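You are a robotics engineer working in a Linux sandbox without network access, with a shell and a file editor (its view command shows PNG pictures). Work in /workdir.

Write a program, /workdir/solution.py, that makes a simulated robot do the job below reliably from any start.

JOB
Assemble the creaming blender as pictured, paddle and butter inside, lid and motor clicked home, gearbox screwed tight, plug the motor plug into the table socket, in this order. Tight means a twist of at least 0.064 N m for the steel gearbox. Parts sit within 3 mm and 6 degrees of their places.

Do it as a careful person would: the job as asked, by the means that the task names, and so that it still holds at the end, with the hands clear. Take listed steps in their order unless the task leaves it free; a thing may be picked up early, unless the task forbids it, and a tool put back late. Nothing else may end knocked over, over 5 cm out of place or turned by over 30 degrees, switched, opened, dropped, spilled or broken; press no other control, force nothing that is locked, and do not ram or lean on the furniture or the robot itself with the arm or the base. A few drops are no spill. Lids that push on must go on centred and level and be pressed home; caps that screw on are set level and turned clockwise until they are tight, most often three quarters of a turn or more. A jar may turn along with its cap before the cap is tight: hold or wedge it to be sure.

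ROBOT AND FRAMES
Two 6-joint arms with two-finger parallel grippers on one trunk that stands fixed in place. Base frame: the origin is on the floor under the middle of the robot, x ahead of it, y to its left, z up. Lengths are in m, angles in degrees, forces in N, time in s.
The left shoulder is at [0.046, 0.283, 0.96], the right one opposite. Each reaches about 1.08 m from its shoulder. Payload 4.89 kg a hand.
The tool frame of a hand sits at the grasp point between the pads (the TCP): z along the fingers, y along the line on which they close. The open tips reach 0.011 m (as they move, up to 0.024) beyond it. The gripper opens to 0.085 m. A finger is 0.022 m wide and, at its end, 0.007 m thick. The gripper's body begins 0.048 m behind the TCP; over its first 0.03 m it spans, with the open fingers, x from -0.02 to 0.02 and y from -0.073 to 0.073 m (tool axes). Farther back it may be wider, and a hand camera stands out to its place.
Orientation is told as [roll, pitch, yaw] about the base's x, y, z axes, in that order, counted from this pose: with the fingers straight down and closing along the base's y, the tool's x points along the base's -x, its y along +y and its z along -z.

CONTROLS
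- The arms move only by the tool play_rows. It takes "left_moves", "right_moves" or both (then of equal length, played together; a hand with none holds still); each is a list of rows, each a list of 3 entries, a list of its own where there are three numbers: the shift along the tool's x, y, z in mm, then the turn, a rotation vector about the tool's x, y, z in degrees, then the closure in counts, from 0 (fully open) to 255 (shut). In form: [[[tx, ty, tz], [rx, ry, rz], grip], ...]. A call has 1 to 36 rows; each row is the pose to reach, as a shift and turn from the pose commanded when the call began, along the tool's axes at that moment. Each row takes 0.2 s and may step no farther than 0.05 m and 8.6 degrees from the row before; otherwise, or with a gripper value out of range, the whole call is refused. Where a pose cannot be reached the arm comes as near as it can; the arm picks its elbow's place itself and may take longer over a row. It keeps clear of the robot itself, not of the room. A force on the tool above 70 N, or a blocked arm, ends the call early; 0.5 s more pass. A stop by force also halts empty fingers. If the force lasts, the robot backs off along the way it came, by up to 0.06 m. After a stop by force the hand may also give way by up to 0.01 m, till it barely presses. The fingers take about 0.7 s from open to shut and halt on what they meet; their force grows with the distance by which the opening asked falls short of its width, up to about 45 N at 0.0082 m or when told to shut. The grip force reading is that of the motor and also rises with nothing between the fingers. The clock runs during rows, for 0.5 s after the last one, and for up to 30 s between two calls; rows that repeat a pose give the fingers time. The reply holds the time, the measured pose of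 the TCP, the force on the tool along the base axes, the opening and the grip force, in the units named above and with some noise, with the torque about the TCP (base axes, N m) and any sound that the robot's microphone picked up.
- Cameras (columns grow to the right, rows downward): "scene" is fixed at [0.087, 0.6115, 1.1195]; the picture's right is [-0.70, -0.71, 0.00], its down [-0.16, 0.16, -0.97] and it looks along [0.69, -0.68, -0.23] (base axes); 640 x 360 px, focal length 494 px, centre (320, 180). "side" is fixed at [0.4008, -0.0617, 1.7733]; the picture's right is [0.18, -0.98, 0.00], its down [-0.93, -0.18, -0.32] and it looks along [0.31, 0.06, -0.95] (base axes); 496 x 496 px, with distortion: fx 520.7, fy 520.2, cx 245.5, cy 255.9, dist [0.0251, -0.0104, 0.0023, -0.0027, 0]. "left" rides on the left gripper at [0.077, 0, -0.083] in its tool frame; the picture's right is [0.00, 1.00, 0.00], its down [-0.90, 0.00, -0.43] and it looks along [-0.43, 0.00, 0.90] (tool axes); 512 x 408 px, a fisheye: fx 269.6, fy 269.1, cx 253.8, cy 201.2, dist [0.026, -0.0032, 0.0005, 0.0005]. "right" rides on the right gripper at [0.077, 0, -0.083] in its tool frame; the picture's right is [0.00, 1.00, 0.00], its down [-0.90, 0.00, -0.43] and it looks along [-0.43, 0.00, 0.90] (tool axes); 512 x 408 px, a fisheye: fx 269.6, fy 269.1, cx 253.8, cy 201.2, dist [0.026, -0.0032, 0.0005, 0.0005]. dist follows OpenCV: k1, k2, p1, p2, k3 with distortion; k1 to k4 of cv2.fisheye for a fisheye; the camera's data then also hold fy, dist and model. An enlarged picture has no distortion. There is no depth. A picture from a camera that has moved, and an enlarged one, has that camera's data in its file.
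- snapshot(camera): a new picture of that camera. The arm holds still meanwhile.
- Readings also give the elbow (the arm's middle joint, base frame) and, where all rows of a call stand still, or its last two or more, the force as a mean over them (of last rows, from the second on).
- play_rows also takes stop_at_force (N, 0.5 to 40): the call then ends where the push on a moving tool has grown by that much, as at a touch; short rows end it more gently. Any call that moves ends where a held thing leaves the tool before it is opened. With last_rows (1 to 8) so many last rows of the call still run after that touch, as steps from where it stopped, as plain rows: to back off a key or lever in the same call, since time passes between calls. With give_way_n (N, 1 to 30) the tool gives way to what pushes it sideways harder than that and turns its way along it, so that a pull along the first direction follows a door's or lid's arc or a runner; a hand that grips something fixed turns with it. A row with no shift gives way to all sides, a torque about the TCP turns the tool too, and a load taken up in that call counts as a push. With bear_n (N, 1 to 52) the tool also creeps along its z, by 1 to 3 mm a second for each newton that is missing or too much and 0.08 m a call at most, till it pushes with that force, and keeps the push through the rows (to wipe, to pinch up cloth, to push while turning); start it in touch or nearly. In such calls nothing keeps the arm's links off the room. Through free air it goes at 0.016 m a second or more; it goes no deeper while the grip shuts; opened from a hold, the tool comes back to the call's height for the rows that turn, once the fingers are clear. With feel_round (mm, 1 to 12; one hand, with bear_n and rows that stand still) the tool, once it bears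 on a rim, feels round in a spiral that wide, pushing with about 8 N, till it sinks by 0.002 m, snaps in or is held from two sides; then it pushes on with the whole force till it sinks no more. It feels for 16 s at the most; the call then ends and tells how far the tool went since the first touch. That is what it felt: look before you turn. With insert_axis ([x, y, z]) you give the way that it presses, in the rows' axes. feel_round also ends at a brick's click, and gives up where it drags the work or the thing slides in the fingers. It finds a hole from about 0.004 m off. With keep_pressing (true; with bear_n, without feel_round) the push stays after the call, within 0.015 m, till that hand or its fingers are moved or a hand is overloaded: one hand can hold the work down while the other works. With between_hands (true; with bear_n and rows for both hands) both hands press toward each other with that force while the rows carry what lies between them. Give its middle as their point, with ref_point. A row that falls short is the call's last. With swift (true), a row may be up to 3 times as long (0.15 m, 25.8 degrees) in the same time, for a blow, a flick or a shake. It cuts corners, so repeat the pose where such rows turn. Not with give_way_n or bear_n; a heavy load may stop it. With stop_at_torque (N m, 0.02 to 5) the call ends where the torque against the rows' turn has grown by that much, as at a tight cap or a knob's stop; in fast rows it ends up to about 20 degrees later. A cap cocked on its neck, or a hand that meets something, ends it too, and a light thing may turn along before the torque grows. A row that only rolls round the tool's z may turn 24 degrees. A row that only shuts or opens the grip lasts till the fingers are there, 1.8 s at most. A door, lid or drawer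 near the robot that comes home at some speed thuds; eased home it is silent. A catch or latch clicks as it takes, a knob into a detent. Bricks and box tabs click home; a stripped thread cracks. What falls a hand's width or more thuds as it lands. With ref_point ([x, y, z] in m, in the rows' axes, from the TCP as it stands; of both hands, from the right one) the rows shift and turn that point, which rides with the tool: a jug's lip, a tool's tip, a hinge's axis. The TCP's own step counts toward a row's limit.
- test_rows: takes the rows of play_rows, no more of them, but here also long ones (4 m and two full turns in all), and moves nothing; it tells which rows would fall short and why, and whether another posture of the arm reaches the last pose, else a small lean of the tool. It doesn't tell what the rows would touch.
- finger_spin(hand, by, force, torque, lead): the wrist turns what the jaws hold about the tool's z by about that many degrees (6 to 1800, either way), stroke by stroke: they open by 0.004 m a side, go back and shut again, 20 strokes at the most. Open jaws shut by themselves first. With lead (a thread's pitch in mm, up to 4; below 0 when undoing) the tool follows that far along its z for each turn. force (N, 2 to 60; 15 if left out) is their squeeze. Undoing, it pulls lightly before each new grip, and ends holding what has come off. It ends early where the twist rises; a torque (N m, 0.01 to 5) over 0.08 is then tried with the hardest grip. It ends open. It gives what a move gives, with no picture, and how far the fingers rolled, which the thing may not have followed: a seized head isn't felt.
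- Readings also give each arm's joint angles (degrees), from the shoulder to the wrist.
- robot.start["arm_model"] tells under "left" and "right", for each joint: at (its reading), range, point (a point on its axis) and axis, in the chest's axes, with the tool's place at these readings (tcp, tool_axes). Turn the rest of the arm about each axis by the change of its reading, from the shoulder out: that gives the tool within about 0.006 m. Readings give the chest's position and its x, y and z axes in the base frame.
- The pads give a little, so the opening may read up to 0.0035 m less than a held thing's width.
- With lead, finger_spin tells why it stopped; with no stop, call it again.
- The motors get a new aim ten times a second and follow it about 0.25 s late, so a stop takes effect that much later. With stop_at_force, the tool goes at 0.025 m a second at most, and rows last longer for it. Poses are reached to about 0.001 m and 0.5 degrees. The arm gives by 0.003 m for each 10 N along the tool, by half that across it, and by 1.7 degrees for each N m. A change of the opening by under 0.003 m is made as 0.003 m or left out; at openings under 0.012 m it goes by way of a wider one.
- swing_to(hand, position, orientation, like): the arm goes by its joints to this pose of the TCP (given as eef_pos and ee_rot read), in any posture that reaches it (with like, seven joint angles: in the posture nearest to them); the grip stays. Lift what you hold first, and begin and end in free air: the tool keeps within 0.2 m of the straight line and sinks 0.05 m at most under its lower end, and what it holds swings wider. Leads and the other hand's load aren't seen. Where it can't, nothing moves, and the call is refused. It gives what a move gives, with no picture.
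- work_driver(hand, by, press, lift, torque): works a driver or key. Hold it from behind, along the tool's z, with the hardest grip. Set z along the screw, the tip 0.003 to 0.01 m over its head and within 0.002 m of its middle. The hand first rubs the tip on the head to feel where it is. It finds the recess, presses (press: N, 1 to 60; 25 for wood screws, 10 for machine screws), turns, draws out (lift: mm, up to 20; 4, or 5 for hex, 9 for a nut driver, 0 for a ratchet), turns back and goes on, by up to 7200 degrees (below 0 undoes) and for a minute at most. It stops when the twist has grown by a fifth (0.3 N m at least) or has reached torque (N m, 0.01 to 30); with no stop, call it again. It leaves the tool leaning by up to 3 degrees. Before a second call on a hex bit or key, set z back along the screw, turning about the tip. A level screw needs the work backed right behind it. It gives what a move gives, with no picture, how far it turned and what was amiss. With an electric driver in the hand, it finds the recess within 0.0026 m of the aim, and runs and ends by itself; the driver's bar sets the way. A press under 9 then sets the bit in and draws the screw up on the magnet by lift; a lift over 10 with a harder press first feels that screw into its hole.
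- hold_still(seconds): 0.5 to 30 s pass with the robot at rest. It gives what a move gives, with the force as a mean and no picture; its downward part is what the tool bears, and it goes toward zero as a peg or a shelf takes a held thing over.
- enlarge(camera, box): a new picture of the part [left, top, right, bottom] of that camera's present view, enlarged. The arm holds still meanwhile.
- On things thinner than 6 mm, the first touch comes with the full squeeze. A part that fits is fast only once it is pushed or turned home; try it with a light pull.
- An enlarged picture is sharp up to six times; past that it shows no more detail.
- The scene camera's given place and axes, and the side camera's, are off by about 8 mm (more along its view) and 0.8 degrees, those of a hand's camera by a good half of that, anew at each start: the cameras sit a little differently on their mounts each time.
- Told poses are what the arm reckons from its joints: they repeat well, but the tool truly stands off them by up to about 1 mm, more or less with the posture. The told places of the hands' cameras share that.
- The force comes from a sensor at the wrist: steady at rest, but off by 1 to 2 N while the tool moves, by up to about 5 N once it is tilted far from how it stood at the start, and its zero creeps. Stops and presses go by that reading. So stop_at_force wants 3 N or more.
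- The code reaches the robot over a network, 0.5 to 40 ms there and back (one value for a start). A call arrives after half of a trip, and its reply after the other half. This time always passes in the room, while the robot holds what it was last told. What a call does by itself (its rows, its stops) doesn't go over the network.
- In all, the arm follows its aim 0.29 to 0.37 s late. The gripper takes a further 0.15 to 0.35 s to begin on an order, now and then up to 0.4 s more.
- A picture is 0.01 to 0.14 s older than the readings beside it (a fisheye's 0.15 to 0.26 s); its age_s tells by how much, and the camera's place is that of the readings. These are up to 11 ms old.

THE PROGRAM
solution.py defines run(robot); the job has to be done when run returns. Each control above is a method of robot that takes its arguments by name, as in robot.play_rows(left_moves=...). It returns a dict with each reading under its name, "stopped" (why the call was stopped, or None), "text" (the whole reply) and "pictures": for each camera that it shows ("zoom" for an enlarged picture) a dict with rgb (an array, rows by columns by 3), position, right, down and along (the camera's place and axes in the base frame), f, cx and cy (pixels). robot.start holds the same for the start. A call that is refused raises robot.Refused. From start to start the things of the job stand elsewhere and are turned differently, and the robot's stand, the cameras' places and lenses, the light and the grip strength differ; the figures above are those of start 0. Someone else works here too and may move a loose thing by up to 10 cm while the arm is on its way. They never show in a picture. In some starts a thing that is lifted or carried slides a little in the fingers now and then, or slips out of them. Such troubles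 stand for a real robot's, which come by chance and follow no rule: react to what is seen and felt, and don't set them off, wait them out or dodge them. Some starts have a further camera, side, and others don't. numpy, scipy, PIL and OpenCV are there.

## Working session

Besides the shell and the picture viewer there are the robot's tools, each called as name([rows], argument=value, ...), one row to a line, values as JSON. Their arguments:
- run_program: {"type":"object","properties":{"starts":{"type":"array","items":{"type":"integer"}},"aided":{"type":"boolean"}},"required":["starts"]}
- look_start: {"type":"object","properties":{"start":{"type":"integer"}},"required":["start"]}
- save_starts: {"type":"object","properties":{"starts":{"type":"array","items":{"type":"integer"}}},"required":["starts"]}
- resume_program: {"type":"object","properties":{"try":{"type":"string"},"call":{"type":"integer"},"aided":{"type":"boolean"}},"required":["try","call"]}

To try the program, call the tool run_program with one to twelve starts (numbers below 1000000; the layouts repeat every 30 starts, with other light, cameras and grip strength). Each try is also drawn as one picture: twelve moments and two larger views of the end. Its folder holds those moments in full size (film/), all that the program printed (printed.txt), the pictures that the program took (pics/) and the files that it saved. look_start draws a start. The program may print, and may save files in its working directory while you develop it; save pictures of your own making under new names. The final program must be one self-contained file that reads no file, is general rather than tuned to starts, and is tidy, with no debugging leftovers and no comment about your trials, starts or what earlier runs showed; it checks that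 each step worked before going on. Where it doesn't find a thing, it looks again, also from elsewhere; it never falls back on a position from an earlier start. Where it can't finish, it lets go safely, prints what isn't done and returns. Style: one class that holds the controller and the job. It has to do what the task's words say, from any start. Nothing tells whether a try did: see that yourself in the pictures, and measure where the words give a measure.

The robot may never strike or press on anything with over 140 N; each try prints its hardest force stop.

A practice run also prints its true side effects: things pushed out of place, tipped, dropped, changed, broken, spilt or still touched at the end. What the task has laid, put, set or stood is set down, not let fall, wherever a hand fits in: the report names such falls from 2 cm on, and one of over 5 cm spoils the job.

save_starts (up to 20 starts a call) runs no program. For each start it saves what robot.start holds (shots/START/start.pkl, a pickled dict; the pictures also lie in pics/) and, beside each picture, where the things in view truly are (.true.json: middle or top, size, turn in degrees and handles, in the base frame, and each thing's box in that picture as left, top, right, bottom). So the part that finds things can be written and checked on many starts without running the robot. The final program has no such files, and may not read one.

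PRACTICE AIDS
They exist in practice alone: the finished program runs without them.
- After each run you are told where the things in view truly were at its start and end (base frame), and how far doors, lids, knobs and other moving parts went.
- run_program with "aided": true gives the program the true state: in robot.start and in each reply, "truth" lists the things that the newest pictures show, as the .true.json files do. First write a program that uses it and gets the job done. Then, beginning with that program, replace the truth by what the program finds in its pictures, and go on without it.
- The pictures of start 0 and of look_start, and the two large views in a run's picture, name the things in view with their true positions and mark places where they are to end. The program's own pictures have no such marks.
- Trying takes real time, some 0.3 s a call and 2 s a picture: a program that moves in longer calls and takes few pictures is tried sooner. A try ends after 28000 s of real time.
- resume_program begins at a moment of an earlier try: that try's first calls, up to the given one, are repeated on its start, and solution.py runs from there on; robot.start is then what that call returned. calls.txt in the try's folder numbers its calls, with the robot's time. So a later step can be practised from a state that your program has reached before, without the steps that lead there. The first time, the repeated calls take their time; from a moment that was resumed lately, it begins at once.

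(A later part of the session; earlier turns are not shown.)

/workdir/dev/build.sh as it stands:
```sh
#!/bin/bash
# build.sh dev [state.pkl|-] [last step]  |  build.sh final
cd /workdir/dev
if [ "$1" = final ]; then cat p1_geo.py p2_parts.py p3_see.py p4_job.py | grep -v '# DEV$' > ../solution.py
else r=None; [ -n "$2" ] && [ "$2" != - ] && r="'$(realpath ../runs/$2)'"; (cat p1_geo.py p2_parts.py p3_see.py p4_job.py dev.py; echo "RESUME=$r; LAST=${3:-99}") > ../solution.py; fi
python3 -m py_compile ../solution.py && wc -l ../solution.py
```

```bash
cd /workdir; sed -n 1,420p dev/p4_job.py
```

```text
# ---------------------------------------------------------------- the job

HANDS = dict(left=1, right=-1)
LOOSE = 31 * MM  # the opening that lets go of butter inside the tub
PARTS = ('tub', 'socket', 'holder', 'lid', 'gearbox', 'motor', 'plug', 'paddle', 'butter 1', 'butter 2')

# Where the left hand looks at the table from (x, y, z, yaw, tilt), and where it waits. The right hand mirrors it.
SURVEY = [(0.70, 0.20, 1.05, 0, 25), (0.68, 0.27, 1.06, 0, 0), (0.78, 0.17, 1.06, 65, 0),
          (0.80, 0.24, 1.06, -60, 20), (0.82, 0.20, 1.06, -100, -10), (0.86, 0.22, 1.06, -160, 0)]
ASIDE = [(0, 0, 0, 0, 0), (-0.08, -0.03, -0.02, 10, 0), (0.01, 0.08, 0, -15, 8)]
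WAITING = (0.47, 0.42, 1.08, 0, 0)

# The places over the table at which one hand may pass a part to the other.
OFFERS = [(x, y, z) for x in (0.66, 0.76) for y in (-0.04, 0.08) for z in (0.15, 0.22, 0.3)]


def station(hand, x, y, z, yaw, tilt):
    return pose([x, HANDS[hand] * y, z]) @ turn(Z, HANDS[hand] * yaw) @ turn(Y, -tilt) @ DOWN


def kind(name):
    return name.split()[0]


def require(condition, trouble):
    if not condition:
        raise RuntimeError(trouble)


class Assembler:
    """Moves the two arms and does the job. What goes wrong raises RuntimeError, and the step is tried again."""

    def __init__(self, robot):
        self.robot = robot
        self.reading = dict(robot.start)
        self.arms = {hand: arm_geometry(robot.start['arm_model'][hand], np.array(robot.start['chest position']))
                     for hand in HANDS}
        self.lenses = {hand: dict(robot.start['pictures'][hand]) for hand in HANDS}
        self.cameras = {hand: between(self.tool(hand), camera_pose(self.lenses[hand])) for hand in HANDS}
        self.corrections = {}  # from told to true camera poses, in the tool's frame
        self.openings = dict.fromkeys(HANDS, OPEN)
        self.hand = 'left'  # the hand at work
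        self.held = self.in_hand = self.taken_from = None  # the part it holds, its pose in the hand and before
        self.grips = None  # the kind of grip in use
        self.clicked = self.cord_in_way = False
        self.table = self.bare = self.extent = None
        self.walls = np.zeros((0, 3))
        self.misses = 0  # the surveys that did not show all parts
        self.at = {}  # where the parts are
        self.stack = ['tub']  # the parts that are in or on the tub

    # ---- the robot

    def call(self, control, **arguments):
        reply = getattr(self.robot, control)(**arguments)
        self.reading.update(reply)
        sounds = reply['text'].partition('heard')[2].partition('\n')[0]
        self.clicked |= 'snap' in sounds or 'click' in sounds
        return reply

    def tool(self, hand=None):
        hand = hand or self.hand
        angles = Rotation.from_euler('xyz', self.reading[hand + '_ee_rot'], degrees=True)
        return pose(self.reading[hand + '_eef_pos'], angles.as_matrix()) @ DOWN

    def play(self, paths, **options):
        """One call that takes each hand through its poses. Returns why it stopped, if it did."""
        for hand, path in paths.items():
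            moves, closure = between(self.tool(hand), path), round(255 * (1 - self.openings[hand] / OPEN))
            options[hand + '_moves'] = [[shift, spun, closure] for shift, spun
                                        in zip((place(moves) / MM).tolist(), rotvec(moves).tolist())]
        stopped = self.call('play_rows', **options)['stopped']
        if self.held:
            width = self.grips.width
            self.check_hold('left the tool' not in (stopped or '')
                            and self.reading[self.hand + '_width'] > max(width - 7 * MM, width / 2))
        return stopped

    def follow(self, paths, step=0.04, **options):
        """Follows paths of any length to their ends, and comes to rest there."""
        while True:
            paths = {hand: np.vstack([[self.tool(hand)], path]) for hand, path in paths.items()}
            count = int(max(effort(path, step)[-1] for path in paths.values())) + 1
            paths = {hand: spaced(path, count) for hand, path in paths.items()}
            rows = np.minimum(np.arange(min(count + 2, 36)), count - 1)
            stopped = self.play({hand: path[rows] for hand, path in paths.items()}, **options)
            if stopped or count <= 34:
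                return stopped
            paths = {hand: path[rows[-1]:] for hand, path in paths.items()}

    def move(self, *path, step=None):
        stopped = self.follow({self.hand: path}, step or (0.03 if self.held else 0.04))
        require(not stopped, f'the {self.hand} hand was stopped: {stopped}')

    def feel(self, goal, gentle, force=5):
        """Goes straight to a pose, the last stretch gently, unless it touches something. Tells whether it did."""
        way = place(self.tool()) - place(goal)
        if np.linalg.norm(way) > gentle + 5 * MM:
            if self.follow({self.hand: [pose(unit(way) * gentle) @ goal]}, 5 * MM, stop_at_force=force):
                return True
        return gentle > 0 and bool(self.follow({self.hand: [goal]}, 2 * MM, stop_at_force=force))

    def press(self, way, force, **options):
        axis = (way @ self.tool()[:3, :3]).tolist()
        self.play({self.hand: np.array([self.tool()] * 10)}, bear_n=force, insert_axis=axis, **options)

    def set_opening(self, opening, rows=3):
        self.openings[self.hand] = opening
        self.play({self.hand: np.array([self.tool()] * rows)})

    def check_hold(self, holds):
        if not holds:
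            lost, self.held = self.held, None
            require(False, f'the {lost} slipped out of the fingers')

    # ---- room and routes

    def obstacles(self, but=(), cord=False):
        """The surfaces of all that stands on the table, for distance queries, and maybe the room of the hanging cord."""
        skins = [apply(T, SKINS[kind(name)]) for name, T in self.at.items() if name != self.held and name not in but]
        if cord and 'motor' in self.at and self.held != 'motor' and lean(self.at['motor']) < 30:
            top = place(self.at['motor']) + 0.21 * Z
            foot = place(self.at['socket']) + 0.07 * unit(top - place(self.at['socket'])) * [1, 1, 0]
            skins.append(np.linspace(top + ring(40, 0, 12), foot, 25).reshape(-1, 3))
        return cKDTree(np.vstack([self.walls] + skins))

    def balls(self, hand, loaded=True):
        """A hand and what it holds as balls in the tool's frame."""
        if not self.held or hand != self.hand:
            return hand_balls(self.openings[hand])
        load = apply(self.in_hand, SKINS[kind(self.held)])
        load = load[np.unique(np.round(load / 0.008), axis=0, return_index=True)[1]]
        return np.vstack([hand_balls(self.grips.width)] + [np.c_[load, np.full(len(load), 0.004)]] * loaded)

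    def room(self, hand, poses, balls, obstacles):
        """The clearance of hand and arm at each pose, up to 5 cm. The table is known better, so its gap counts more."""
        corners = linkage(self.arms[hand], joints(self.arms[hand], poses)[0])[1]
        links = np.hstack([corners[:, :-1] + np.diff(corners, axis=1) * share for share in (0.4, 0.6, 0.8, 1)])
        centres, radii = np.hstack([apply(poses, balls[:, :3]), links]), np.r_[balls[:, 3], [0.05] * links.shape[1]]
        near = obstacles.query(centres, distance_upper_bound=0.1)[0] - radii
        return np.minimum(np.minimum(near, 4 * (centres[..., 2] - radii - self.table)).min(1), 0.05)

    def strain(self, hand, poses, balls, obstacles):
        """How awkward each of an array of tool poses is: infinite where it is out of reach or touches something."""
        cost, good = np.full(poses.shape[:-2], np.inf), reaches(self.arms[hand], poses)
        good &= (poses[..., 2, :3] @ balls[:, :3].T - balls[:, 3]).min(-1) + poses[..., 2, 3] > self.table
        if good.any():
            q, slack = joints(self.arms[hand], poses[good])
            room = self.room(hand, poses[good], balls, obstacles)
            cost[good] = np.where(room > 2 * MM, 4 * np.exp(-room / 0.012) + 0.4 * np.exp(-slack / 0.02)
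                                  + 0.3 * ((q[:, 4] - 90) / 60) ** 2 + 0.2 * (q[:, 5] / 170) ** 4, np.inf)
        return cost

    def raised(self, hand, poses, height):
        """Poses lifted until nothing of hand and load is under a height, and drawn in to stay within reach."""
        balls, arm = self.balls(hand), self.arms[hand]
        lowest = (apply(poses, balls[:, :3])[..., 2] - balls[:, 3]).min(-1)
        poses = pose(np.outer(np.maximum(height - lowest, 0), Z)) @ poses
        for _ in range(3):
            inward = unit((arm['base'] - place(poses)) * [1, 1, 0])
            poses = pose(inward * np.maximum(0.005 - joints(arm, poses)[1], 0)[:, None]) @ poses
        return poses

    def route(self, hand, goal):
        """The lowest clear way to a pose: up, across by the joints, and down."""
        arm, ends, balls = self.arms[hand], np.array([self.tool(hand), goal]), self.balls(hand)
        if self.table is None:
            return linkage(arm, np.linspace(*joints(arm, ends)[0], 30))[0]
        obstacles = self.obstacles(cord=True)
        end_room, best = self.room(hand, ends, balls, obstacles), (np.inf, None)
        for height in [0] * int(effort(ends, 1)[-1] < 0.16) + [0.11, 0.16, 0.22, 0.28, 0.35, 0.42]:
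            across = linkage(arm, np.linspace(*joints(arm, self.raised(hand, ends, self.table + height))[0], 30))[0]
            path = np.vstack([ends[:1], self.raised(hand, across, self.table + height), ends[1:]])
            probes, run = spaced(path, 40), np.linspace(0, effort(path, 1)[-1], 41)[1:]
            wanted = np.minimum(np.minimum(end_room[0] + 0.1 * run, end_room[1] + 0.1 * (run[-1] - run)), 0.035)
            lack = max((wanted - 3 * MM - self.room(hand, probes, balls, obstacles)).max(), 0)
            best = min(best, (lack + 0.01 * height, path), key=lambda option: option[0])
            if not lack:
                break
        return best[1]

    def travel(self, goal):
        self.move(*self.route(self.hand, goal))

    def use(self, hand):
        """Makes a hand the one at work, and sends the other to wait."""
        for other in set(HANDS) - {hand}:
            if gap(self.tool(other), station(other, *WAITING)) > 0.02:
                self.hand, self.openings[other] = other, OPEN
                self.travel(station(other, *WAITING))
        self.hand = hand

    # ---- looking

    def view(self, hand, tool):
        """The camera's data for a pose of its hand."""
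        return dict(self.lenses[hand], eye=tool @ self.corrections[hand] @ self.cameras[hand])

    def picture(self, hand, points=None):
        """A picture from a hand: the whole view, or the part that shows some points."""
        tool = self.tool(hand)
        if points is None:
            picture = self.call('snapshot', camera=hand)['pictures'][hand]
        else:
            size = np.array(self.lenses[hand]['rgb'].shape[1::-1])
            pixels = np.clip(project(self.view(hand, tool), points), 0, size)
            middle, half = (pixels.max(0) + pixels.min(0)) / 2, np.ptp(pixels, axis=0).max() / 2 + 22
            box = np.clip([middle - half, middle + half], 0, size).astype(int).ravel().tolist()
            picture = self.call('enlarge', camera=hand, box=box)['pictures']['zoom']
        eye = tool @ self.corrections.get(hand, pose()) @ between(tool, camera_pose(picture))
        return dict(picture, eye=eye, tool=tool, hand=hand)

    def cover(self, tool, loaded=True):
        """The balls with which the hand at work hides things from its camera."""
        balls = self.balls(self.hand, loaded)
        balls = balls[balls[:, 2] > -0.09]
        return np.c_[apply(tool, balls[:, :3]), balls[:, 3] + MM]

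    def survey(self):
        """Pictures of the table from all the stations that are clear. After a miss the stations lie elsewhere."""
        self.openings = dict.fromkeys(HANDS, OPEN)
        pictures = []
        for view in np.add(SURVEY, ASIDE[self.misses % len(ASIDE)]):
            goals = {hand: station(hand, *view) for hand in HANDS}
            if self.table is not None:
                obstacles = self.obstacles(cord=True)
                goals = {hand: goal for hand, goal in goals.items()
                         if self.room(hand, goal[None], hand_balls(OPEN), obstacles)[0] > 0.03}
            if goals:
                stopped = self.follow({hand: self.route(hand, goal) for hand, goal in goals.items()})
                require(not stopped, f'the survey was stopped: {stopped}')
                pictures += [self.picture(hand) for hand in goals]
        self.follow({hand: self.route(hand, station(hand, *WAITING)) for hand in HANDS})
        return pictures

    def map_table(self, pictures):
        """Calibrates the cameras, then finds the table's height by the tub's rim, its extent and what stands on it."""
        for hand in set(HANDS) - set(self.corrections):
            own = [picture for picture in pictures if picture['hand'] == hand]
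            mount = calibrate(own)
            self.corrections[hand] = self.cameras[hand] @ mount @ np.linalg.inv(self.cameras[hand])
            for picture in own:
                picture['eye'] = picture['eye'] @ mount
        anywhere = np.ones(FIELD.shape[:2], bool)
        score, x, y, _, height = max(
            (*likely_places(SHAPES['tub'], pose(), {85: grain(level(pictures, z + 0.085))}, 0, anywhere, 1)[0], z)
            for z in np.arange(0.68, 0.81, 0.01))
        tub, quality = fit(SHAPES['tub'], pose([x, y, height]), pictures, (4, 4, 8, 0, 0, 0))
        require(quality > 0.35, 'the tub was not found')
        self.table = tub[2, 3]
        self.extent = table_top(level(pictures, self.table + 3 * MM))[1]

    def put(self, name, T):
        """Notes where a part is. The parts of the stack move together."""
        if name in self.stack and name in self.at:
            shift = pose(place(T) - place(self.at[name]))
            self.at.update({other: shift @ self.at[other] for other in self.stack})
        self.at[name] = T

    def taken(self, margin, but=()):
        """The cells on which the parts stand."""
        return np.any([footprint(apply(T, SKINS[kind(name)]), margin) for name, T in self.at.items()
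                       if name not in but and name != self.held] + [self.extent & False], 0)

    def others(self, area):
        """The corners of the things on the table that are no parts, from some area on."""
        return things(self.extent & ~self.bare & ~self.taken(0.014), area)

    def guesses(self, name, pictures, near):
        """Poses at which a part may lie, the likeliest first, each with its rank and the play in its turn."""
        model, rests = SHAPES[kind(name)], RESTS[kind(name)]
        free = self.extent & ~self.taken(0, [name, 'holder'] + self.stack * (kind(name) == 'butter'))
        if name == 'paddle':
            free &= cv2.erode(self.extent.astype(np.uint8), disc(0.014)).astype(bool) & ~self.taken(0.012, [name])
            for corners in self.others(0.004):
                free &= ~footprint(corners, 0.012)
        if kind(name) == 'butter':
            tones = np.nan_to_num(level(pictures, self.table + 0.03))
            free &= (tones[..., 1] - tones[..., 2] > 0.18) & (tones[..., 1] > 0)
        searches = [(self.table, free, *rest) for rest in rests]
        if name in SEATS and 'tub' in self.at:
            seated = self.table + SEATS[name]
            if name in self.stack:
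                searches = [(seated, free | self.taken(0, set(self.at) - set(self.stack)), *rests[0])]
            elif name == self.due():
                searches.append((seated, around(self.at['tub'], 0.02), pose(), *rests[0][1:]))
        found = []
        for foot, allowed, rest, heights, span in searches:
            edge_maps = {height: grain(level(pictures, foot + height * MM)) for height in heights}
            places = likely_places(model, rest, edge_maps, span, allowed & (near is None or around(near, 0.15)), 20)
            found += [(rank, pose([x, y, foot]) @ turn(Z, yaw + flip) @ rest, 8 * (span > 0))
                      for rank, (_, x, y, yaw) in enumerate(places) for flip in [0, 180][:1 + (span == 360)]]
        return sorted(found, key=lambda guess: guess[0])

    def detect(self, name, pictures, near=None):
        """Searches pictures for a part, anywhere or near a pose. Tells whether it was found."""
        best, enough = (0, None), 0.36 if near is None else 0.45
        qs = []  # DEV
        for rank, guess, play in self.guesses(name, pictures, near):
            if rank and best[0] > max(0.58 - 0.04 * rank, enough + 0.03):
                break
            T, quality = fit(SHAPES[kind(name)], guess, pictures, (4, 4, 1.5, 0, 0, play), count=60 + 80 * (near is not None))
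            best = max(best, (quality, T), key=lambda option: option[0])
            qs.append(quality)  # DEV
        self.log('detect', name, len(qs), np.round(sorted(qs)[::-1][:4], 2), np.argmax(qs + [0]), best[0] and round(lean(best[1])))  # DEV
        if best[0] > enough:
            self.put(name, best[1])
        return best[0] > enough

    def find_parts(self):
        """Surveys the table and notes where the stack and all loose parts are. Returns the pictures and what is missing."""
        pictures = self.survey()
        if self.table is None:
            self.map_table(pictures)
        self.bare = table_top(level(pictures, self.table + 3 * MM))[0] & self.extent
        loose = [name for name in PARTS if name not in self.stack]
        missing = [self.top()] * (not self.detect(self.top(), pictures))
        before = {name: self.at.pop(name) for name in loose if name in self.at}
        missing += [name for name in loose if not self.detect(name, pictures) and name != 'holder']
        self.at = {**before, **self.at}
        self.misses += bool(missing)
        if not len(self.walls):
            self.walls = np.vstack([self.walls] + [wall(corners, self.table) for corners in self.others(0.012)])
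        return pictures, missing

    def due(self):
        """The part that goes on the stack next."""
        return next((name for name in ('paddle', 'lid', 'gearbox', 'motor') if name not in self.stack), None)

    def top(self):
        """The part by which the stack is seen best."""
        return [name for name in self.stack if name in ('tub', 'lid', 'gearbox')][-1]

    def viewpoint(self, name, near):
        """A pose close to a given one, from which the camera sees much of a part."""
        ahead = unit(np.cross(near[:3, 1], Z))
        shifts = np.array([up * Z + far * ahead for up in (0, 0.04, 0.08, 0.13)
                           for far in (0, 0.04, -0.04, 0.08, -0.08, 0.13, -0.13)])
        poses = pose(shifts) @ near
        points = outline(SHAPES[kind(name)], self.at[name], place(self.view(self.hand, near)['eye']), 60)[0]
        seen = np.array([in_view(self.view(self.hand, T), points, self.cover(T)).mean() for T in poses])
        strain = self.strain(self.hand, poses, self.balls(self.hand), self.obstacles())
        return poses[np.argmax(seen - 1.5 * np.linalg.norm(shifts, axis=1) - 0.1 * np.minimum(strain, 100))]

    def measure(self, name, picture=None, rise=1.0):
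        """Refines a part's pose by a close picture. Tells whether it was there."""
        model, T = SHAPES[kind(name)], self.at[name]
        picture = picture or self.picture(self.hand, apply(T, SKINS[kind(name)]))
        yaw = 6 * (kind(name) in ('paddle', 'butter', 'plug', 'socket') or 45 < lean(T) < 135)
        rocks = [0] if name in self.stack + ['socket'] else [dict(plug=5, motor=1).get(name, 0), 8]
        fits = [fit(model, T, [picture], (3, 3, rise + rock / 3, rock, rock, yaw), cover=self.cover(picture['tool']))
                for rock in rocks]
        T, quality = fits[-1 if fits[-1][1] > fits[0][1] + 0.08 else 0]
        self.log('measure', name, T, quality, picture)  # DEV
        if quality > 0.45:
            self.put(name, T)
        return quality > 0.45

    def look_around(self, name):
        """Searches the surroundings of a part's place from two heights. Tells whether it was found."""
        pictures = [self.picture(self.hand)]
        self.travel(self.raised(self.hand, pose(0.07 * Z) @ self.tool()[None], self.table + 0.12)[0])
        return self.detect(name, pictures + [self.picture(self.hand)], self.at[name])

    def locate(self, name, near):
        """Measures a part from near a pose. If it is gone, searches for it and returns False."""
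        self.travel(self.viewpoint(name, near))
        if self.measure(name):
            return True
        before = self.at[name]
        if not self.look_around(name):
            require(not self.held, f'the {name} is not where it was')
            require(name not in self.find_parts()[1], f'the {name} was not found')
        return gap(self.at[name], before) < 3 * MM and np.linalg.norm(rotvec(between(before, self.at[name]))) < 5

    def measure_held(self, also=np.zeros((0, 3))):
        """Measures how the part lies in the fingers, which leave it free in the plane of their pads.

        Returns the picture, which shows some more points too.
        """
        tool, model = self.tool(), SHAPES[kind(self.held)]
        picture = self.picture(self.hand, np.vstack([apply(tool @ self.in_hand, SKINS[kind(self.held)]), also]))
        soft = kind(self.held) == 'butter'
        fits = [fit(model, tool @ turn(Y, swing) @ self.in_hand, [picture], ((0.4 if soft else 3) * k, 0.7, 3 * k, 1, 3 * k, 1),
                    0.005 * k, axes=tool, cover=self.cover(tool, False))
                for k, swing in [(1, 0)] + [(2.5, swing) for swing in ([0] if soft else [0, 15, -15, 30, -30, 45, -45])]]
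        T, quality = max(fits, key=lambda option: option[1] + 0.06 * (option is fits[0]))
        self.log('held', self.held, T, quality, picture)  # DEV
        if soft:
            _, green, blue = sample(picture['rgb'], project(picture, apply(T, model['middle'][None, None])))[0, 0]
            self.check_hold(green > 1.45 * blue)
        require(quality > 0.33, f'the {self.held} lies askew in the fingers')
        self.in_hand = between(tool, T)
        return picture

    # ---- taking and placing

    def seat_costs(self, hand, name, tools, opening, way=None):
        """How awkward it is to come to tool poses from above or along a way, and to leave them along the fingers."""
        if kind(name) == 'butter' and way is not None:
            tools, opening = pose(0.035 * Z) @ tools, LOOSE
        balls, obstacles = hand_balls(opening), self.obstacles([name])
        cost = self.strain(hand, tools, balls, obstacles)
        good = np.isfinite(cost)
        for stage in (pose(0.05 * (Z if way is None else -way)) @ tools[good], tools[good] @ pose(-0.05 * Z)):
            cost[good] = np.maximum(cost[good], self.strain(hand, stage, balls, obstacles))
        return cost

    def placing_costs(self, hand, name, grips, goals, way, extra=0):
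        """For each hold, how awkward the best of some goals is."""
        costs = self.seat_costs(hand, name, goals[:, None] @ grips.holds, grips.opening, way)
        return (costs + np.reshape(extra, (-1, 1))).min(0)

    def choose_grip(self, name, grips, goals=None, way=None, extra=0):
        """The best hand, turn and hold for taking a part, if need be to one of some poses, or None."""
        best = (np.inf, None)
        for hand in HANDS:
            cost = self.seat_costs(hand, name, self.at[name] @ grips.turns[:, None] @ grips.holds, grips.opening)
```

```bash
cd /workdir; sed -n 421,820p dev/p4_job.py; cat dev/dev.py dev/lg.sh dev/lk.py
```

```text
            cost += np.linspace(0, 1, len(grips.holds)) + 0.1 * (hand != self.hand)
            cost += 0.3 * np.abs(grips.turns[:, None, 2, 1] > 0)
            if goals is not None and np.isfinite(cost).any():
                cost += self.placing_costs(hand, name, grips, goals, way, extra)
            i, j = np.unravel_index(cost.argmin(), cost.shape)
            best = min(best, (cost[i, j], (hand, grips.turns[i], grips.holds[j])), key=lambda option: option[0])
        self.log('grip', name, round(best[0], 2), best[1] and (best[1][0], np.round(joints(self.arms[best[1][0]], self.at[name] @ best[1][1] @ best[1][2])[0]), round(180 - lean(self.at[name] @ best[1][1] @ best[1][2]))))  # DEV
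        return best[1]

    def choose_goal(self, goals, way=None, extra=0):
        """The number of the pose to which the held part is brought most easily."""
        arm, tools = self.arms[self.hand], goals @ np.linalg.inv(self.in_hand)
        cost = self.seat_costs(self.hand, self.held, tools, self.grips.opening, way) + extra
        cost += np.abs(joints(arm, tools)[0] - joints(arm, self.tool())[0]).sum(1) / 800
        require(np.isfinite(cost.min()), f'the {self.held} cannot be brought to its place in this grip')
        return cost.argmin()

    def grasp(self, name, grips, turned_by, hold, back=0.05):
        """Comes to a part along the fingers and closes them on it."""
        tool, self.openings[self.hand] = self.at[name] @ turned_by @ hold, grips.opening
        self.travel(tool @ pose(-back * Z))
        if self.feel(tool, 0) and np.linalg.norm(place(tool) - place(self.tool())) > 4 * MM:
            self.move(self.tool() @ pose(-back * Z))
            require(False, f'the fingers met something on their way to the {name}')
        if kind(name) == 'butter':
            self.pinch(grips.width)
        else:
            self.set_opening(max(grips.width - 14 * MM, 0))
        found = self.reading[self.hand + '_width']
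        self.log('grasp', name, found, self.reading[self.hand + '_grip_force'])  # DEV
        if abs(found - grips.width) > 3 * MM:
            self.let_go(grips.opening, back)
            require(False, f'the fingers did not close well on the {name}')
        self.held, self.grips = name, grips
        self.in_hand = np.linalg.inv(turned_by @ hold if name == 'paddle' else hold)
        self.taken_from = tool @ self.in_hand

    def pinch(self, width):
        """Closes on something soft in short steps, just until the fingers feel it."""
        for squeeze in (1 * MM, 1.35 * MM):
            self.set_opening(width - squeeze + 3.4 * MM, 5)
            self.set_opening(width - squeeze, 6)
            if self.reading[self.hand + '_grip_force'] > 0.6:
                break

    def let_go(self, opening=None, back=0.05):
        self.held = None
        self.set_opening(opening or self.grips.opening)
        self.move(self.tool() @ pose(-back * Z), step=0.02)

    def take(self, name, grips, goals=lambda: None, way=None, extra=0):
        """Picks a part up so that it can go to one of the poses that goals() gives. Tells whether a grip allows that."""
        for _ in range(4):
            choice = self.choose_grip(name, grips, goals(), way, extra)
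            if not choice:
                return False
            hand, turned_by, hold = choice
            self.use(hand)
            self.openings[hand] = grips.opening
            if self.locate(name, self.at[name] @ turned_by @ hold @ pose(-0.05 * Z)):
                self.grasp(name, grips, turned_by, hold)
                self.move(pose(0.05 * Z) @ self.tool(), step=0.015)
                self.log('lifted', self.reading[hand + '_force'], self.reading[hand + '_wrist_torque'], np.round((self.tool() @ self.in_hand)[:3, 2], 2))  # DEV
                return True
        require(False, f'the {name} could not be measured')

    def set_down(self, goals, extra=0):
        """Sets the held part down on the table, at the best of some poses."""
        name, T = self.held, goals[self.choose_goal(goals, None, extra)]
        aim = lambda height: pose(height * Z) @ T @ np.linalg.inv(self.in_hand)
        self.travel(aim(0.04))
        try:
            self.measure_held()
        except RuntimeError:
            require(self.held, f'the {name} was lost on the way')
        self.move(aim(0.04))
        self.feel(aim(-4 * MM), 0.014)
        self.put(name, self.tool() @ self.in_hand)
        self.let_go()

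    def spots(self, name, wish):
        """Poses on bare spots of the table for a part, and how poorly each suits. wish(poses) adds to that."""
        free = (self.bare | footprint(apply(self.at[name], SKINS[kind(name)]), 0.02)) & self.extent
        free &= ~self.taken(0, self.stack if name == 'tub' else [name])
        space = cv2.distanceTransform(free.astype(np.uint8), cv2.DIST_L2, 3) * GRID
        room = cv2.distanceTransform((free | ~self.extent).astype(np.uint8), cv2.DIST_L2, 3) * GRID
        places = FIELD[::8, ::8][space[::8, ::8] > 0.02]
        rests = dict(motor=ROUND[::2] @ RESTS['motor'][1][0], plug=ROUND[::2], paddle=ROUND[:18:3]).get(name, pose()[None])
        poses = (pose(np.c_[places, np.full(len(places), self.table)])[:, None] @ rests).reshape(-1, 4, 4)
        under = cells(apply(poses, SKINS[kind(name)][::17]))
        cost = np.where(space[under].min(1) > 4 * MM, 3 * np.exp(-room[under].min(1) / 0.03) + wish(poses), np.inf)
        turns = ROUND[::2] if len(rests) == 1 else pose()[None]
        best = np.argsort(cost)[:200 // len(turns)]
        require(np.isfinite(cost[best]).any(), f'there is no free spot for the {name}')
        return (poses[best, None] @ turns).reshape(-1, 4, 4), np.repeat(cost[best], len(turns))

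    def handy(self, name):
        """Tells for poses of a part on the table how poorly it could be taken on from there."""
        middle, socket = pose([0.72, 0, 0]), self.at['socket']
        if name == 'motor':
            return lambda T: 4 * gap(T @ pose(0.25 * Z), socket) + 4 * gap(T @ pose(0.08 * Z), middle) + T[:, 0, 2]
        if name == 'plug':
            return lambda T: 6 * gap(T, socket @ pose(-0.13 * X)) - 1.5 * T[:, :3, 0] @ socket[:3, 0]
        return lambda T: 6 * gap(T, middle)

    def shift(self, name, wish):
        """Moves a part to a bare spot of the table."""
        goals, extra = self.spots(name, wish)
        require(self.take(name, MOVING[kind(name)], lambda: goals, None, extra), f'no grip on the {name} is within reach')
        self.set_down(goals, extra)

    def plan_hand_over(self, taker, goals, way):
        """Where the held part is best offered to the other hand, and that hand's turn and hold on it."""
        grips, giving = FITTING[self.held], np.linalg.inv(self.in_hand)
        own, other, obstacles = hand_balls(self.grips.width + 0.016), hand_balls(grips.opening), self.obstacles()
        taking = (grips.turns[:, None] @ grips.holds).reshape(-1, 4, 4)
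        apart = np.array([(cdist(points, apply(giving, own[:, :3])) - other[:, 3:] - own[:, 3]).min()
                          for points in apply(taking, other[:, :3])])
        hold_costs = np.where(apart > 3 * MM, 4 * np.exp(-apart / 0.012), np.inf)
        hold_costs += np.tile(self.placing_costs(taker, self.held, grips, goals, way), len(grips.turns))
        holds = np.argsort(hold_costs)[:60]
        poses = (pose(np.add(OFFERS, self.table * Z))[:, None] @ pose(R=Rotation.random(500, 0).as_matrix())).reshape(-1, 4, 4)

        def costs(hand, tools, balls):
            from_own_side = HANDS[hand] * tools[..., 1, 2] < -0.35
            cost = np.full(from_own_side.shape, np.inf)
            cost[from_own_side] = self.strain(hand, tools[from_own_side], balls, obstacles)
            return cost

        offers = costs(self.hand, poses @ giving, self.balls(self.hand)) + 4 * place(poses)[:, 2]
        best = np.argsort(offers)[:150]
        tools = poses[best, None] @ taking[holds]
        cost = offers[best, None] + hold_costs[holds] + np.maximum(costs(taker, tools, other),
                                                                   costs(taker, tools @ pose(-0.09 * Z), other))
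        i, j = np.unravel_index(cost.argmin(), cost.shape)
        self.log('hand over', cost[i, j], apart[holds[j]], np.round(tools[i, j][:3, 2:].T, 2), np.round((poses[best[i]] @ giving)[:3, 2], 2))  # DEV
        require(np.isfinite(cost[i, j]), f'the {self.held} cannot be passed to the other hand')
        turn_number, hold_number = divmod(holds[j], len(grips.holds))
        return poses[best[i]], grips.turns[turn_number], grips.holds[hold_number]

    def hand_over(self, goals, way):
        """Passes the held part to the other hand, in a grip with which it can go to one of some poses."""
        name, giver, opening = self.held, self.hand, self.grips.opening
        taker, = set(HANDS) - {giver}
        offer, turned_by, hold = self.plan_hand_over(taker, goals, way)
        self.travel(offer @ np.linalg.inv(self.in_hand))
        self.measure_held()
        self.move(offer @ np.linalg.inv(self.in_hand))
        self.at[name], self.hand, self.held = offer, taker, None
        try:
            self.grasp(name, FITTING[name], turned_by, hold, 0.09)
        except RuntimeError:
            self.travel(station(taker, *WAITING))
            self.hand, self.held = giver, name
            raise
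        self.hand = giver
        self.let_go(opening, 0.09)
        self.use(taker)
        self.held = name

    def fetch(self, name, goals, way):
        """Gets a part into a hand, in a grip with which it can go to one of the poses that goals() gives."""
        for _ in range(3):
            if self.held == name or self.take(name, FITTING[kind(name)], goals, way):
                return
            if name in RIGHTING and lean(self.at[name]) > 45:
                require(self.take(name, RIGHTING[name]), f'no grip on the fallen {name} is within reach')
                return self.hand_over(goals(), way)
            self.shift(name, self.handy(name))
        require(False, f'no grip takes the {name} to its place')

    def line_up(self, base, seats, way, hover):
        """Brings the held part to hover before the best of its seats on a base. Returns its pose when home there."""
        sight = self.top() if base == 'tub' else base
        aim = lambda: pose(-hover * way) @ self.at[base] @ seat @ np.linalg.inv(self.in_hand)
        for _ in range(4):
            seat = seats[self.choose_goal(self.at[base] @ seats, way)]
            if self.locate(sight, aim()):
                break
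        else:
            require(False, f'the {sight} could not be measured')
        for _ in range(4):
            self.travel(aim())
            points = outline(SHAPES[sight], self.at[sight], place(self.view(self.hand, self.tool())['eye']))[0]
            seen = in_view(self.view(self.hand, self.tool()), points, self.cover(self.tool()))
            picture = self.measure_held(points[seen])
            if seen.mean() > 0.5:
                require(self.measure(sight, picture), f'the {sight} has moved')
            off = between(self.tool(), aim())
            if np.linalg.norm(place(off)) < 2.5 * MM and np.linalg.norm(rotvec(off)) < 2:
                break
            seat = seats[self.choose_goal(self.at[base] @ seats, way)]
        self.move(aim())
        return self.at[base] @ seat

    def short_of(self, home, way):
        """How far the held part still has to go along a way."""
        return (place(home) - place(self.tool() @ self.in_hand)) @ way

    def insert(self, name, base, seats, hover, play, way=-Z):
        """Takes a part and feels it into a seat until it is at most play short of home. Returns its home."""
        self.fetch(name, lambda: self.at[base] @ seats, way)
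        for attempt in range(3):
            home = self.line_up(base, seats, way, hover)
            above, self.clicked = self.tool(), False
            self.feel(pose(3 * MM * way) @ home @ np.linalg.inv(self.in_hand), min(hover, 0.032))
            self.log('touch', name, round(self.short_of(home, way) / MM, 1))  # DEV
            if self.short_of(home, way) > play and attempt:
                self.press(way, 10, feel_round=4)
            if self.short_of(home, way) <= play:
                return home
            self.move(above, step=0.01)
        require(False, f'the {name} does not go into its place')

    def click_home(self, home, way):
        """Presses the held part until it clicks."""
        for force in (26, 34, 44):
            if not self.clicked:
                self.press(way, force)
                self.log('press', force, round(self.short_of(home, way) / MM, 1), self.clicked)  # DEV
        if not self.clicked:
            self.move(pose(-0.03 * way) @ self.tool(), step=0.01)
            require(False, f'the {self.held} did not click')

    def leave(self, name, home, tolerance=4 * MM):
        """Lets go of a part that is in its place, and looks whether it stays there."""
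        self.at[name] = home
        self.let_go()
        self.travel(self.viewpoint(name, self.tool()))
        require((self.measure(name, rise=3) or self.look_around(name))
                and np.abs(place(self.at[name]) - place(home)).max() < tolerance, f'the {name} did not stay in its place')
        self.at[name] = pose(place(home), (self.at[name] if name == 'paddle' else home)[:3, :3])
        self.stack.append(name)

    # ---- the steps

    def seats(self, name):
        return pose(SEATS[name] * Z) @ ROUND

    def reach_into_tub(self):
        """Moves the tub nearer if the hand that gets at the butter cannot reach straight down into it."""
        cubes = [self.at[name] for name in ('butter 1', 'butter 2') if name not in self.stack]
        hand = min(HANDS, key=lambda hand: max(gap(T, pose(self.arms[hand]['base'])) for T in cubes))
        slack = lambda hand, T: joints(self.arms[hand], pose(place(T) + 0.15 * Z) @ DOWN)[1]
        if slack(hand, self.at['tub']) < 0.015:
            self.shift('tub', lambda T: np.where(slack(hand, T) > 0.025, 5 * gap(T, self.at['tub']), np.inf)
                       + 5 * np.maximum(-np.minimum(slack('left', T), slack('right', T)), 0))

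    def find_all(self):
        pictures, missing = self.find_parts()
        require(not missing, 'not found: ' + ', '.join(missing))
        self.cord_in_way = cord_near(pictures, self.at['tub'])

    def make_room(self):
        if self.cord_in_way:
            self.shift('motor', self.handy('motor'))
            self.find_all()
        self.reach_into_tub()

    def fit_paddle(self):
        self.leave('paddle', self.insert('paddle', 'tub', self.seats('paddle'), 0.09, 4 * MM), tolerance=6 * MM)

    def add_butter(self, name):
        """Sets a cube on the tub's floor, on a free side of the blades."""
        if self.held != name:
            if gap(self.at[name], self.at['tub']) < 0.05:
                return self.stack.append(name)
            self.reach_into_tub()
        seats = turn(Z, [90, -90]) @ pose([28 * MM, 0, 0])
        for other in {'butter 1', 'butter 2'} - {name}:
            if gap(self.at[other], self.at['tub']) < 0.05:
                seats = seats[[np.argmax(gap(self.at['paddle'] @ seats, self.at[other]))]]
        self.fetch(name, lambda: self.at['paddle'] @ seats, -Z)
        home = self.line_up('paddle', seats, -Z, 0.1)
        self.feel(pose(2 * MM * Z) @ home @ np.linalg.inv(self.in_hand), 0.02, 4)
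        self.log('touch', name, round(self.short_of(home, -Z) / MM, 1))  # DEV
        if self.short_of(home, -Z) > 0.016:
            self.move(pose(0.1 * Z) @ home @ np.linalg.inv(self.in_hand), step=0.01)
            require(False, f'the {name} does not go down into the tub')
        self.held, self.at[name] = None, home
        self.set_opening(LOOSE)
        self.move(pose(0.1 * Z) @ self.tool(), step=0.015)
        self.travel(self.viewpoint(name, self.tool()))
        require((self.measure(name) or self.look_around(name))
                and gap(self.at[name], self.at['tub']) < 0.05, f'the {name} is not in the tub')
        self.stack.append(name)

    def close_lid(self):
        home = self.insert('lid', 'tub', self.seats('lid'), 0.035, 4 * MM)
        self.click_home(home, -Z)
        self.leave('lid', home)

    def set_gearbox(self):
        self.leave('gearbox', pose(3 * MM * Z) @ self.insert('gearbox', 'tub', self.seats('gearbox'), 0.035, 6 * MM))

    def tighten_gearbox(self):
        """Turns the gearbox clockwise, in the longest strokes that there is room for, until the twist rises."""
        turns, hold = turn(Z, -np.arange(0, 720, 5)), grips((0, 0, 24), 12, 52, [0])[0]
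        for _ in range(8):
            best = (0, None, None)
            for hand in HANDS:
                free = self.seat_costs(hand, 'gearbox', self.at['gearbox'] @ turns @ hold, FITTING['gearbox'].opening) < 2.5
                runs = [np.argmin(np.r_[free[k:k + 60], False]) for k in range(72)]
                best = max(best, (max(runs) + 0.5 * (hand == self.hand), hand, np.argmax(runs)), key=lambda run: run[0])
            length, hand, first = best
            require(length > 7, 'there is no room to turn the gearbox')
            self.use(hand)
            self.openings[hand] = FITTING['gearbox'].opening
            if not self.locate('gearbox', self.at['gearbox'] @ turns[first] @ hold @ pose(-0.05 * Z)):
                continue
            self.grasp('gearbox', FITTING['gearbox'], turns[first], hold)
            try:
                tight = self.twist(5 * (int(length) - 5))
            finally:
                self.let_go()
            if tight:
                self.at['gearbox'][2, 3] = self.at['tub'][2, 3] + SEATS['gearbox']
                return
        require(False, 'the gearbox does not get tight')

    def twist(self, degrees):
        """One stroke of at most so many degrees. Tells whether the gearbox held against twice the twist asked for."""
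        start, rest = self.tool(), self.reading[self.hand + '_wrist_torque'][2]
        roll = lambda angles, **options: self.play({self.hand: self.tool() @ turn(Z, angles)}, bear_n=4, **options)
        for done in range(0, degrees, 150):
            stopped = roll(np.arange(5, min(degrees - done, 150) + 1, 5), stop_at_torque=0.1)
            self.log('roll', stopped, self.reading[self.hand + '_wrist_torque'], np.round(place(self.tool()) - place(start), 4), heading(self.tool()[:3, 0]) - heading(start[:3, 0]))  # DEV
            for _ in range(5 * bool(stopped)):
                roll(np.r_[1:5, 4, 4, 4])
                self.log('roll', self.reading[self.hand + '_wrist_torque'], rest)  # DEV
                if self.reading[self.hand + '_wrist_torque'][2] - rest > 0.128:
                    return True
            if stopped:
                break
        return False

    def fit_motor(self):
        home = self.insert('motor', 'tub', self.seats('motor'), 0.028, 6 * MM)
        self.click_home(home, -Z)
        self.leave('motor', home)

    def plug_in(self):
        way = self.at['socket'][:3, 0]
        home = self.insert('plug', 'socket', pose([-17 * MM, 0, 35 * MM])[None], 0.028, 14 * MM, way)
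        self.click_home(home, way)
        self.leave('plug', home)

    def put_away(self):
        """Sets the held part down again: where it came from, or else on a bare spot."""
        goals, extra = self.spots(self.held, self.handy(self.held))
        if self.taken_from[2, 3] < self.table + 0.05:
            goals, extra = np.vstack([goals, [self.taken_from]]), np.r_[extra, extra.min()]
        self.set_down(goals, extra)

    def recover(self, give_up):
        """After a trouble: puts away what is held if there is no use in holding on, and looks at everything anew."""
        if self.held and give_up:
            self.put_away()
        if not self.held and self.table is not None:
            self.find_parts()

    def do_job(self):
        steps = [('find the parts', self.find_all), ('make room', self.make_room), ('fit the paddle', self.fit_paddle),
                 ('add the first butter cube', lambda: self.add_butter('butter 1')),
                 ('add the second butter cube', lambda: self.add_butter('butter 2')),
                 ('click the lid on', self.close_lid), ('set the gearbox on', self.set_gearbox),
                 ('screw the gearbox tight', self.tighten_gearbox), ('click the motor in', self.fit_motor),
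                 ('plug the motor in', self.plug_in)]
        steps = steps[self.first_step:]  # DEV
        while steps and self.attempt(*steps[0]):
            steps.pop(0)
        try:
            if self.held:
                self.put_away()
            self.use(None)
        except (RuntimeError, self.robot.Refused) as trouble:
            print('Could not draw the hands clear:', trouble)
        print('Not done: ' + '; '.join(label for label, _ in steps) if steps else 'The blender is assembled and plugged in.')

    def attempt(self, label, step):
        """Does a step, with some more tries if it goes wrong. Tells whether it worked."""
        for count in range(5):
            try:
                if count:
                    self.recover(count % 2 == 0)
                step()
                return True
            except (RuntimeError, self.robot.Refused) as trouble:
                print(f'Could not {label}: {trouble}.')
        return False


def run(robot):
    Assembler(robot).do_job()


# ---------------------------------------------------------------- development harness
import pickle, time, os, traceback
np.set_printoptions(suppress=True, precision=4, linewidth=200)
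KEY={'round creaming tub':'tub','creaming paddle':'paddle','butter cube':'butter','creaming tub lid':'lid','steel gearbox':'gearbox','blender motor':'motor','motor plug':'plug','table socket':'socket'}
CENTRE=dict(tub=(0,0,42.5),paddle=(0,0,46),butter=(0,0,13),lid=(0,0,17),gearbox=(0,0,23),motor=(0,0,94),plug=(9.5,0,9),socket=(11,0,44),holder=(0,0,10))
STATE=('arms','lenses','cameras','corrections','openings','hand','held','in_hand','taken_from','table','bare','extent','walls','at','stack','grips','misses','cord_in_way')
class Dev(Assembler):
    first_step=0; calls=0; last_step=99
    def __init__(s, robot, state=None):
        s.file=open('log.txt','w',buffering=1); s.looks=[]
        if state:
            s.robot=robot; s.reading=dict(robot.start); s.clicked=False; s.__dict__.update(pickle.load(open(state,'rb')))
        else: super().__init__(robot)
    def call(s, control, **kw):
        r=super().call(control, **kw); s.calls+=1
        extra=[l[:160] for l in r['text'].split('\n') if l and not l.startswith(('left','right','chest','clock','picture','zoom'))]
        if control=='play_rows' and extra: s.log('   reply',extra,s.reading[s.hand+'_force'])
        if control=='play_rows' and 'left the tool' in r['text']: s.log('   DROP',s.held,np.round(place(s.tool()),3))
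        return r
    def log(s,*a):
        if a[0] in('measure','held'):
            _,name,T,q,pic=a; c=apply(T,np.array([CENTRE[kind(name)]])*MM)[0]
            tr=[t for t in s.reading.get('truth',[]) if KEY.get(t['name'])==kind(name)]; tr=min(tr,key=lambda t:np.linalg.norm(c-t['centre']),default=None)
            old=s.at[name] if a[0]=='measure' else pic['tool']@s.in_hand; ax=np.eye(3) if a[0]=='measure' else pic['tool'][:3,:3]
            s.looks.append(dict(what=a[0],name=name,T=T,old=old,q=q,call=s.calls,truth=tr,cover=s.cover(pic['tool'],a[0]=='measure'),pic={k:v for k,v in pic.items() if k not in('soft','tones')}))
            a=[a[0],name,'q %.2f'%q,'moved',np.round((c-apply(old,np.array([CENTRE[kind(name)]])*MM)[0])@ax*1e3,1),np.round(rotvec(T@np.linalg.inv(old))@ax,1)]
            if tr: a+=['ERR',np.round((c-tr['centre'])*1e3,1),'tilt %.1f/%s'%(lean(T),tr['tilt'])]
        print('#%d %.0fs'%(s.calls,s.reading['clock']),*a,file=s.file)
    def survey(s):
        p=super().survey(); s.surveys=getattr(s,'surveys',0)+1; s.log('survey',len(p))
        pickle.dump(dict(pictures=p,truth=s.reading.get('truth'),start={k:v for k,v in s.robot.start.items()}),open('survey%d.pkl'%s.surveys,'wb')); return p
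    def attempt(s,label,step):
        if s.first_step>s.last_step: return False
        pickle.dump({**{k:getattr(s,k,None) for k in STATE if k!='grips'},'grips':None,'first_step':s.first_step,'calls':s.calls},open('state%d.pkl'%s.first_step,'wb'))
        s.log('=== step',s.first_step,label)
        def logged():
            try: step()
            except Exception as e: s.log('!!!',repr(e)); raise
        ok=super().attempt(label,logged); s.first_step+=1; return ok
def run(robot):
    d=Dev(robot,RESUME); d.last_step=LAST
    try: d.do_job()
    finally: pickle.dump(d.looks,open('looks.pkl','wb')); d.log('end')
#!/bin/bash
# lg.sh RUN [from-step] [to-step]
f=$(ls -d /workdir/runs/*$1* | tail -1)/log.txt
awk -v a=${2:-1} -v b=${3:-99} '/=== step/{s=$5} s>=a && s<=b' $f | sed -E "s/reply \[.stopped in row ([0-9]+) \((left|right) hand\): the force on the tool changed[^]]*\]/touchstop \1/; s/; the commanded pose[^]]*//; s/RuntimeError//; s/ +/ /g; s/\[ /[/g; s/-0\. /0 /g; s/array//; s/ [0-9]+s / /" | uniq | cut -c1-170
# lk.py RUN call[,call..] : draws looks with outlines
import sys,glob; exec(open('/workdir/solution.py').read())
out=[]
for run,calls in zip(sys.argv[1::2],sys.argv[2::2]):
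    L=pickle.load(open(sorted(glob.glob('/workdir/runs/*'+run+'*'))[-1]+'/looks.pkl','rb'))
    for c in calls.split(','):
        ls=[l for l in L if l['call']==int(c)]; pic=ls[0]['pic']; S=400/max(pic['rgb'].shape[:2])
        im=cv2.resize(pic['rgb'][...,::-1],None,fx=S,fy=S,interpolation=cv2.INTER_AREA); im=np.ascontiguousarray(np.clip(255*(im/255.)**0.8,0,255).astype(np.uint8))
        for l in ls:
            for T,col in((l['old'],(255,0,0)),(l['T'],(0,0,255))):
                p=outline(SHAPES[kind(l['name'])],T,place(pic['eye']),70)[0]; p=p[in_view(pic,p,l['cover'])]
                for u in project(pic,p): cv2.circle(im,tuple(np.round((u+.5)*S-.5).astype(int)),1,col,-1) if col[2] else cv2.circle(im,tuple(np.round((u+.5)*S-.5).astype(int)),0,col,-1)
        o=np.zeros((400,400,3),np.uint8); o[:im.shape[0],:im.shape[1]]=im; cv2.putText(o,f'{run[-3:]} #{c}',(4,16),0,.5,(0,255,0),1); out.append(o)
n=min(4,len(out)); out+=[out[0]*0]*(-len(out)%n)
cv2.imwrite('/tmp/a.png',np.vstack([np.hstack(out[i:i+n]) for i in range(0,len(out),n)]))
```

```bash
cd /workdir; dev/build.sh dev -
```

```text
1503 ../solution.py
```

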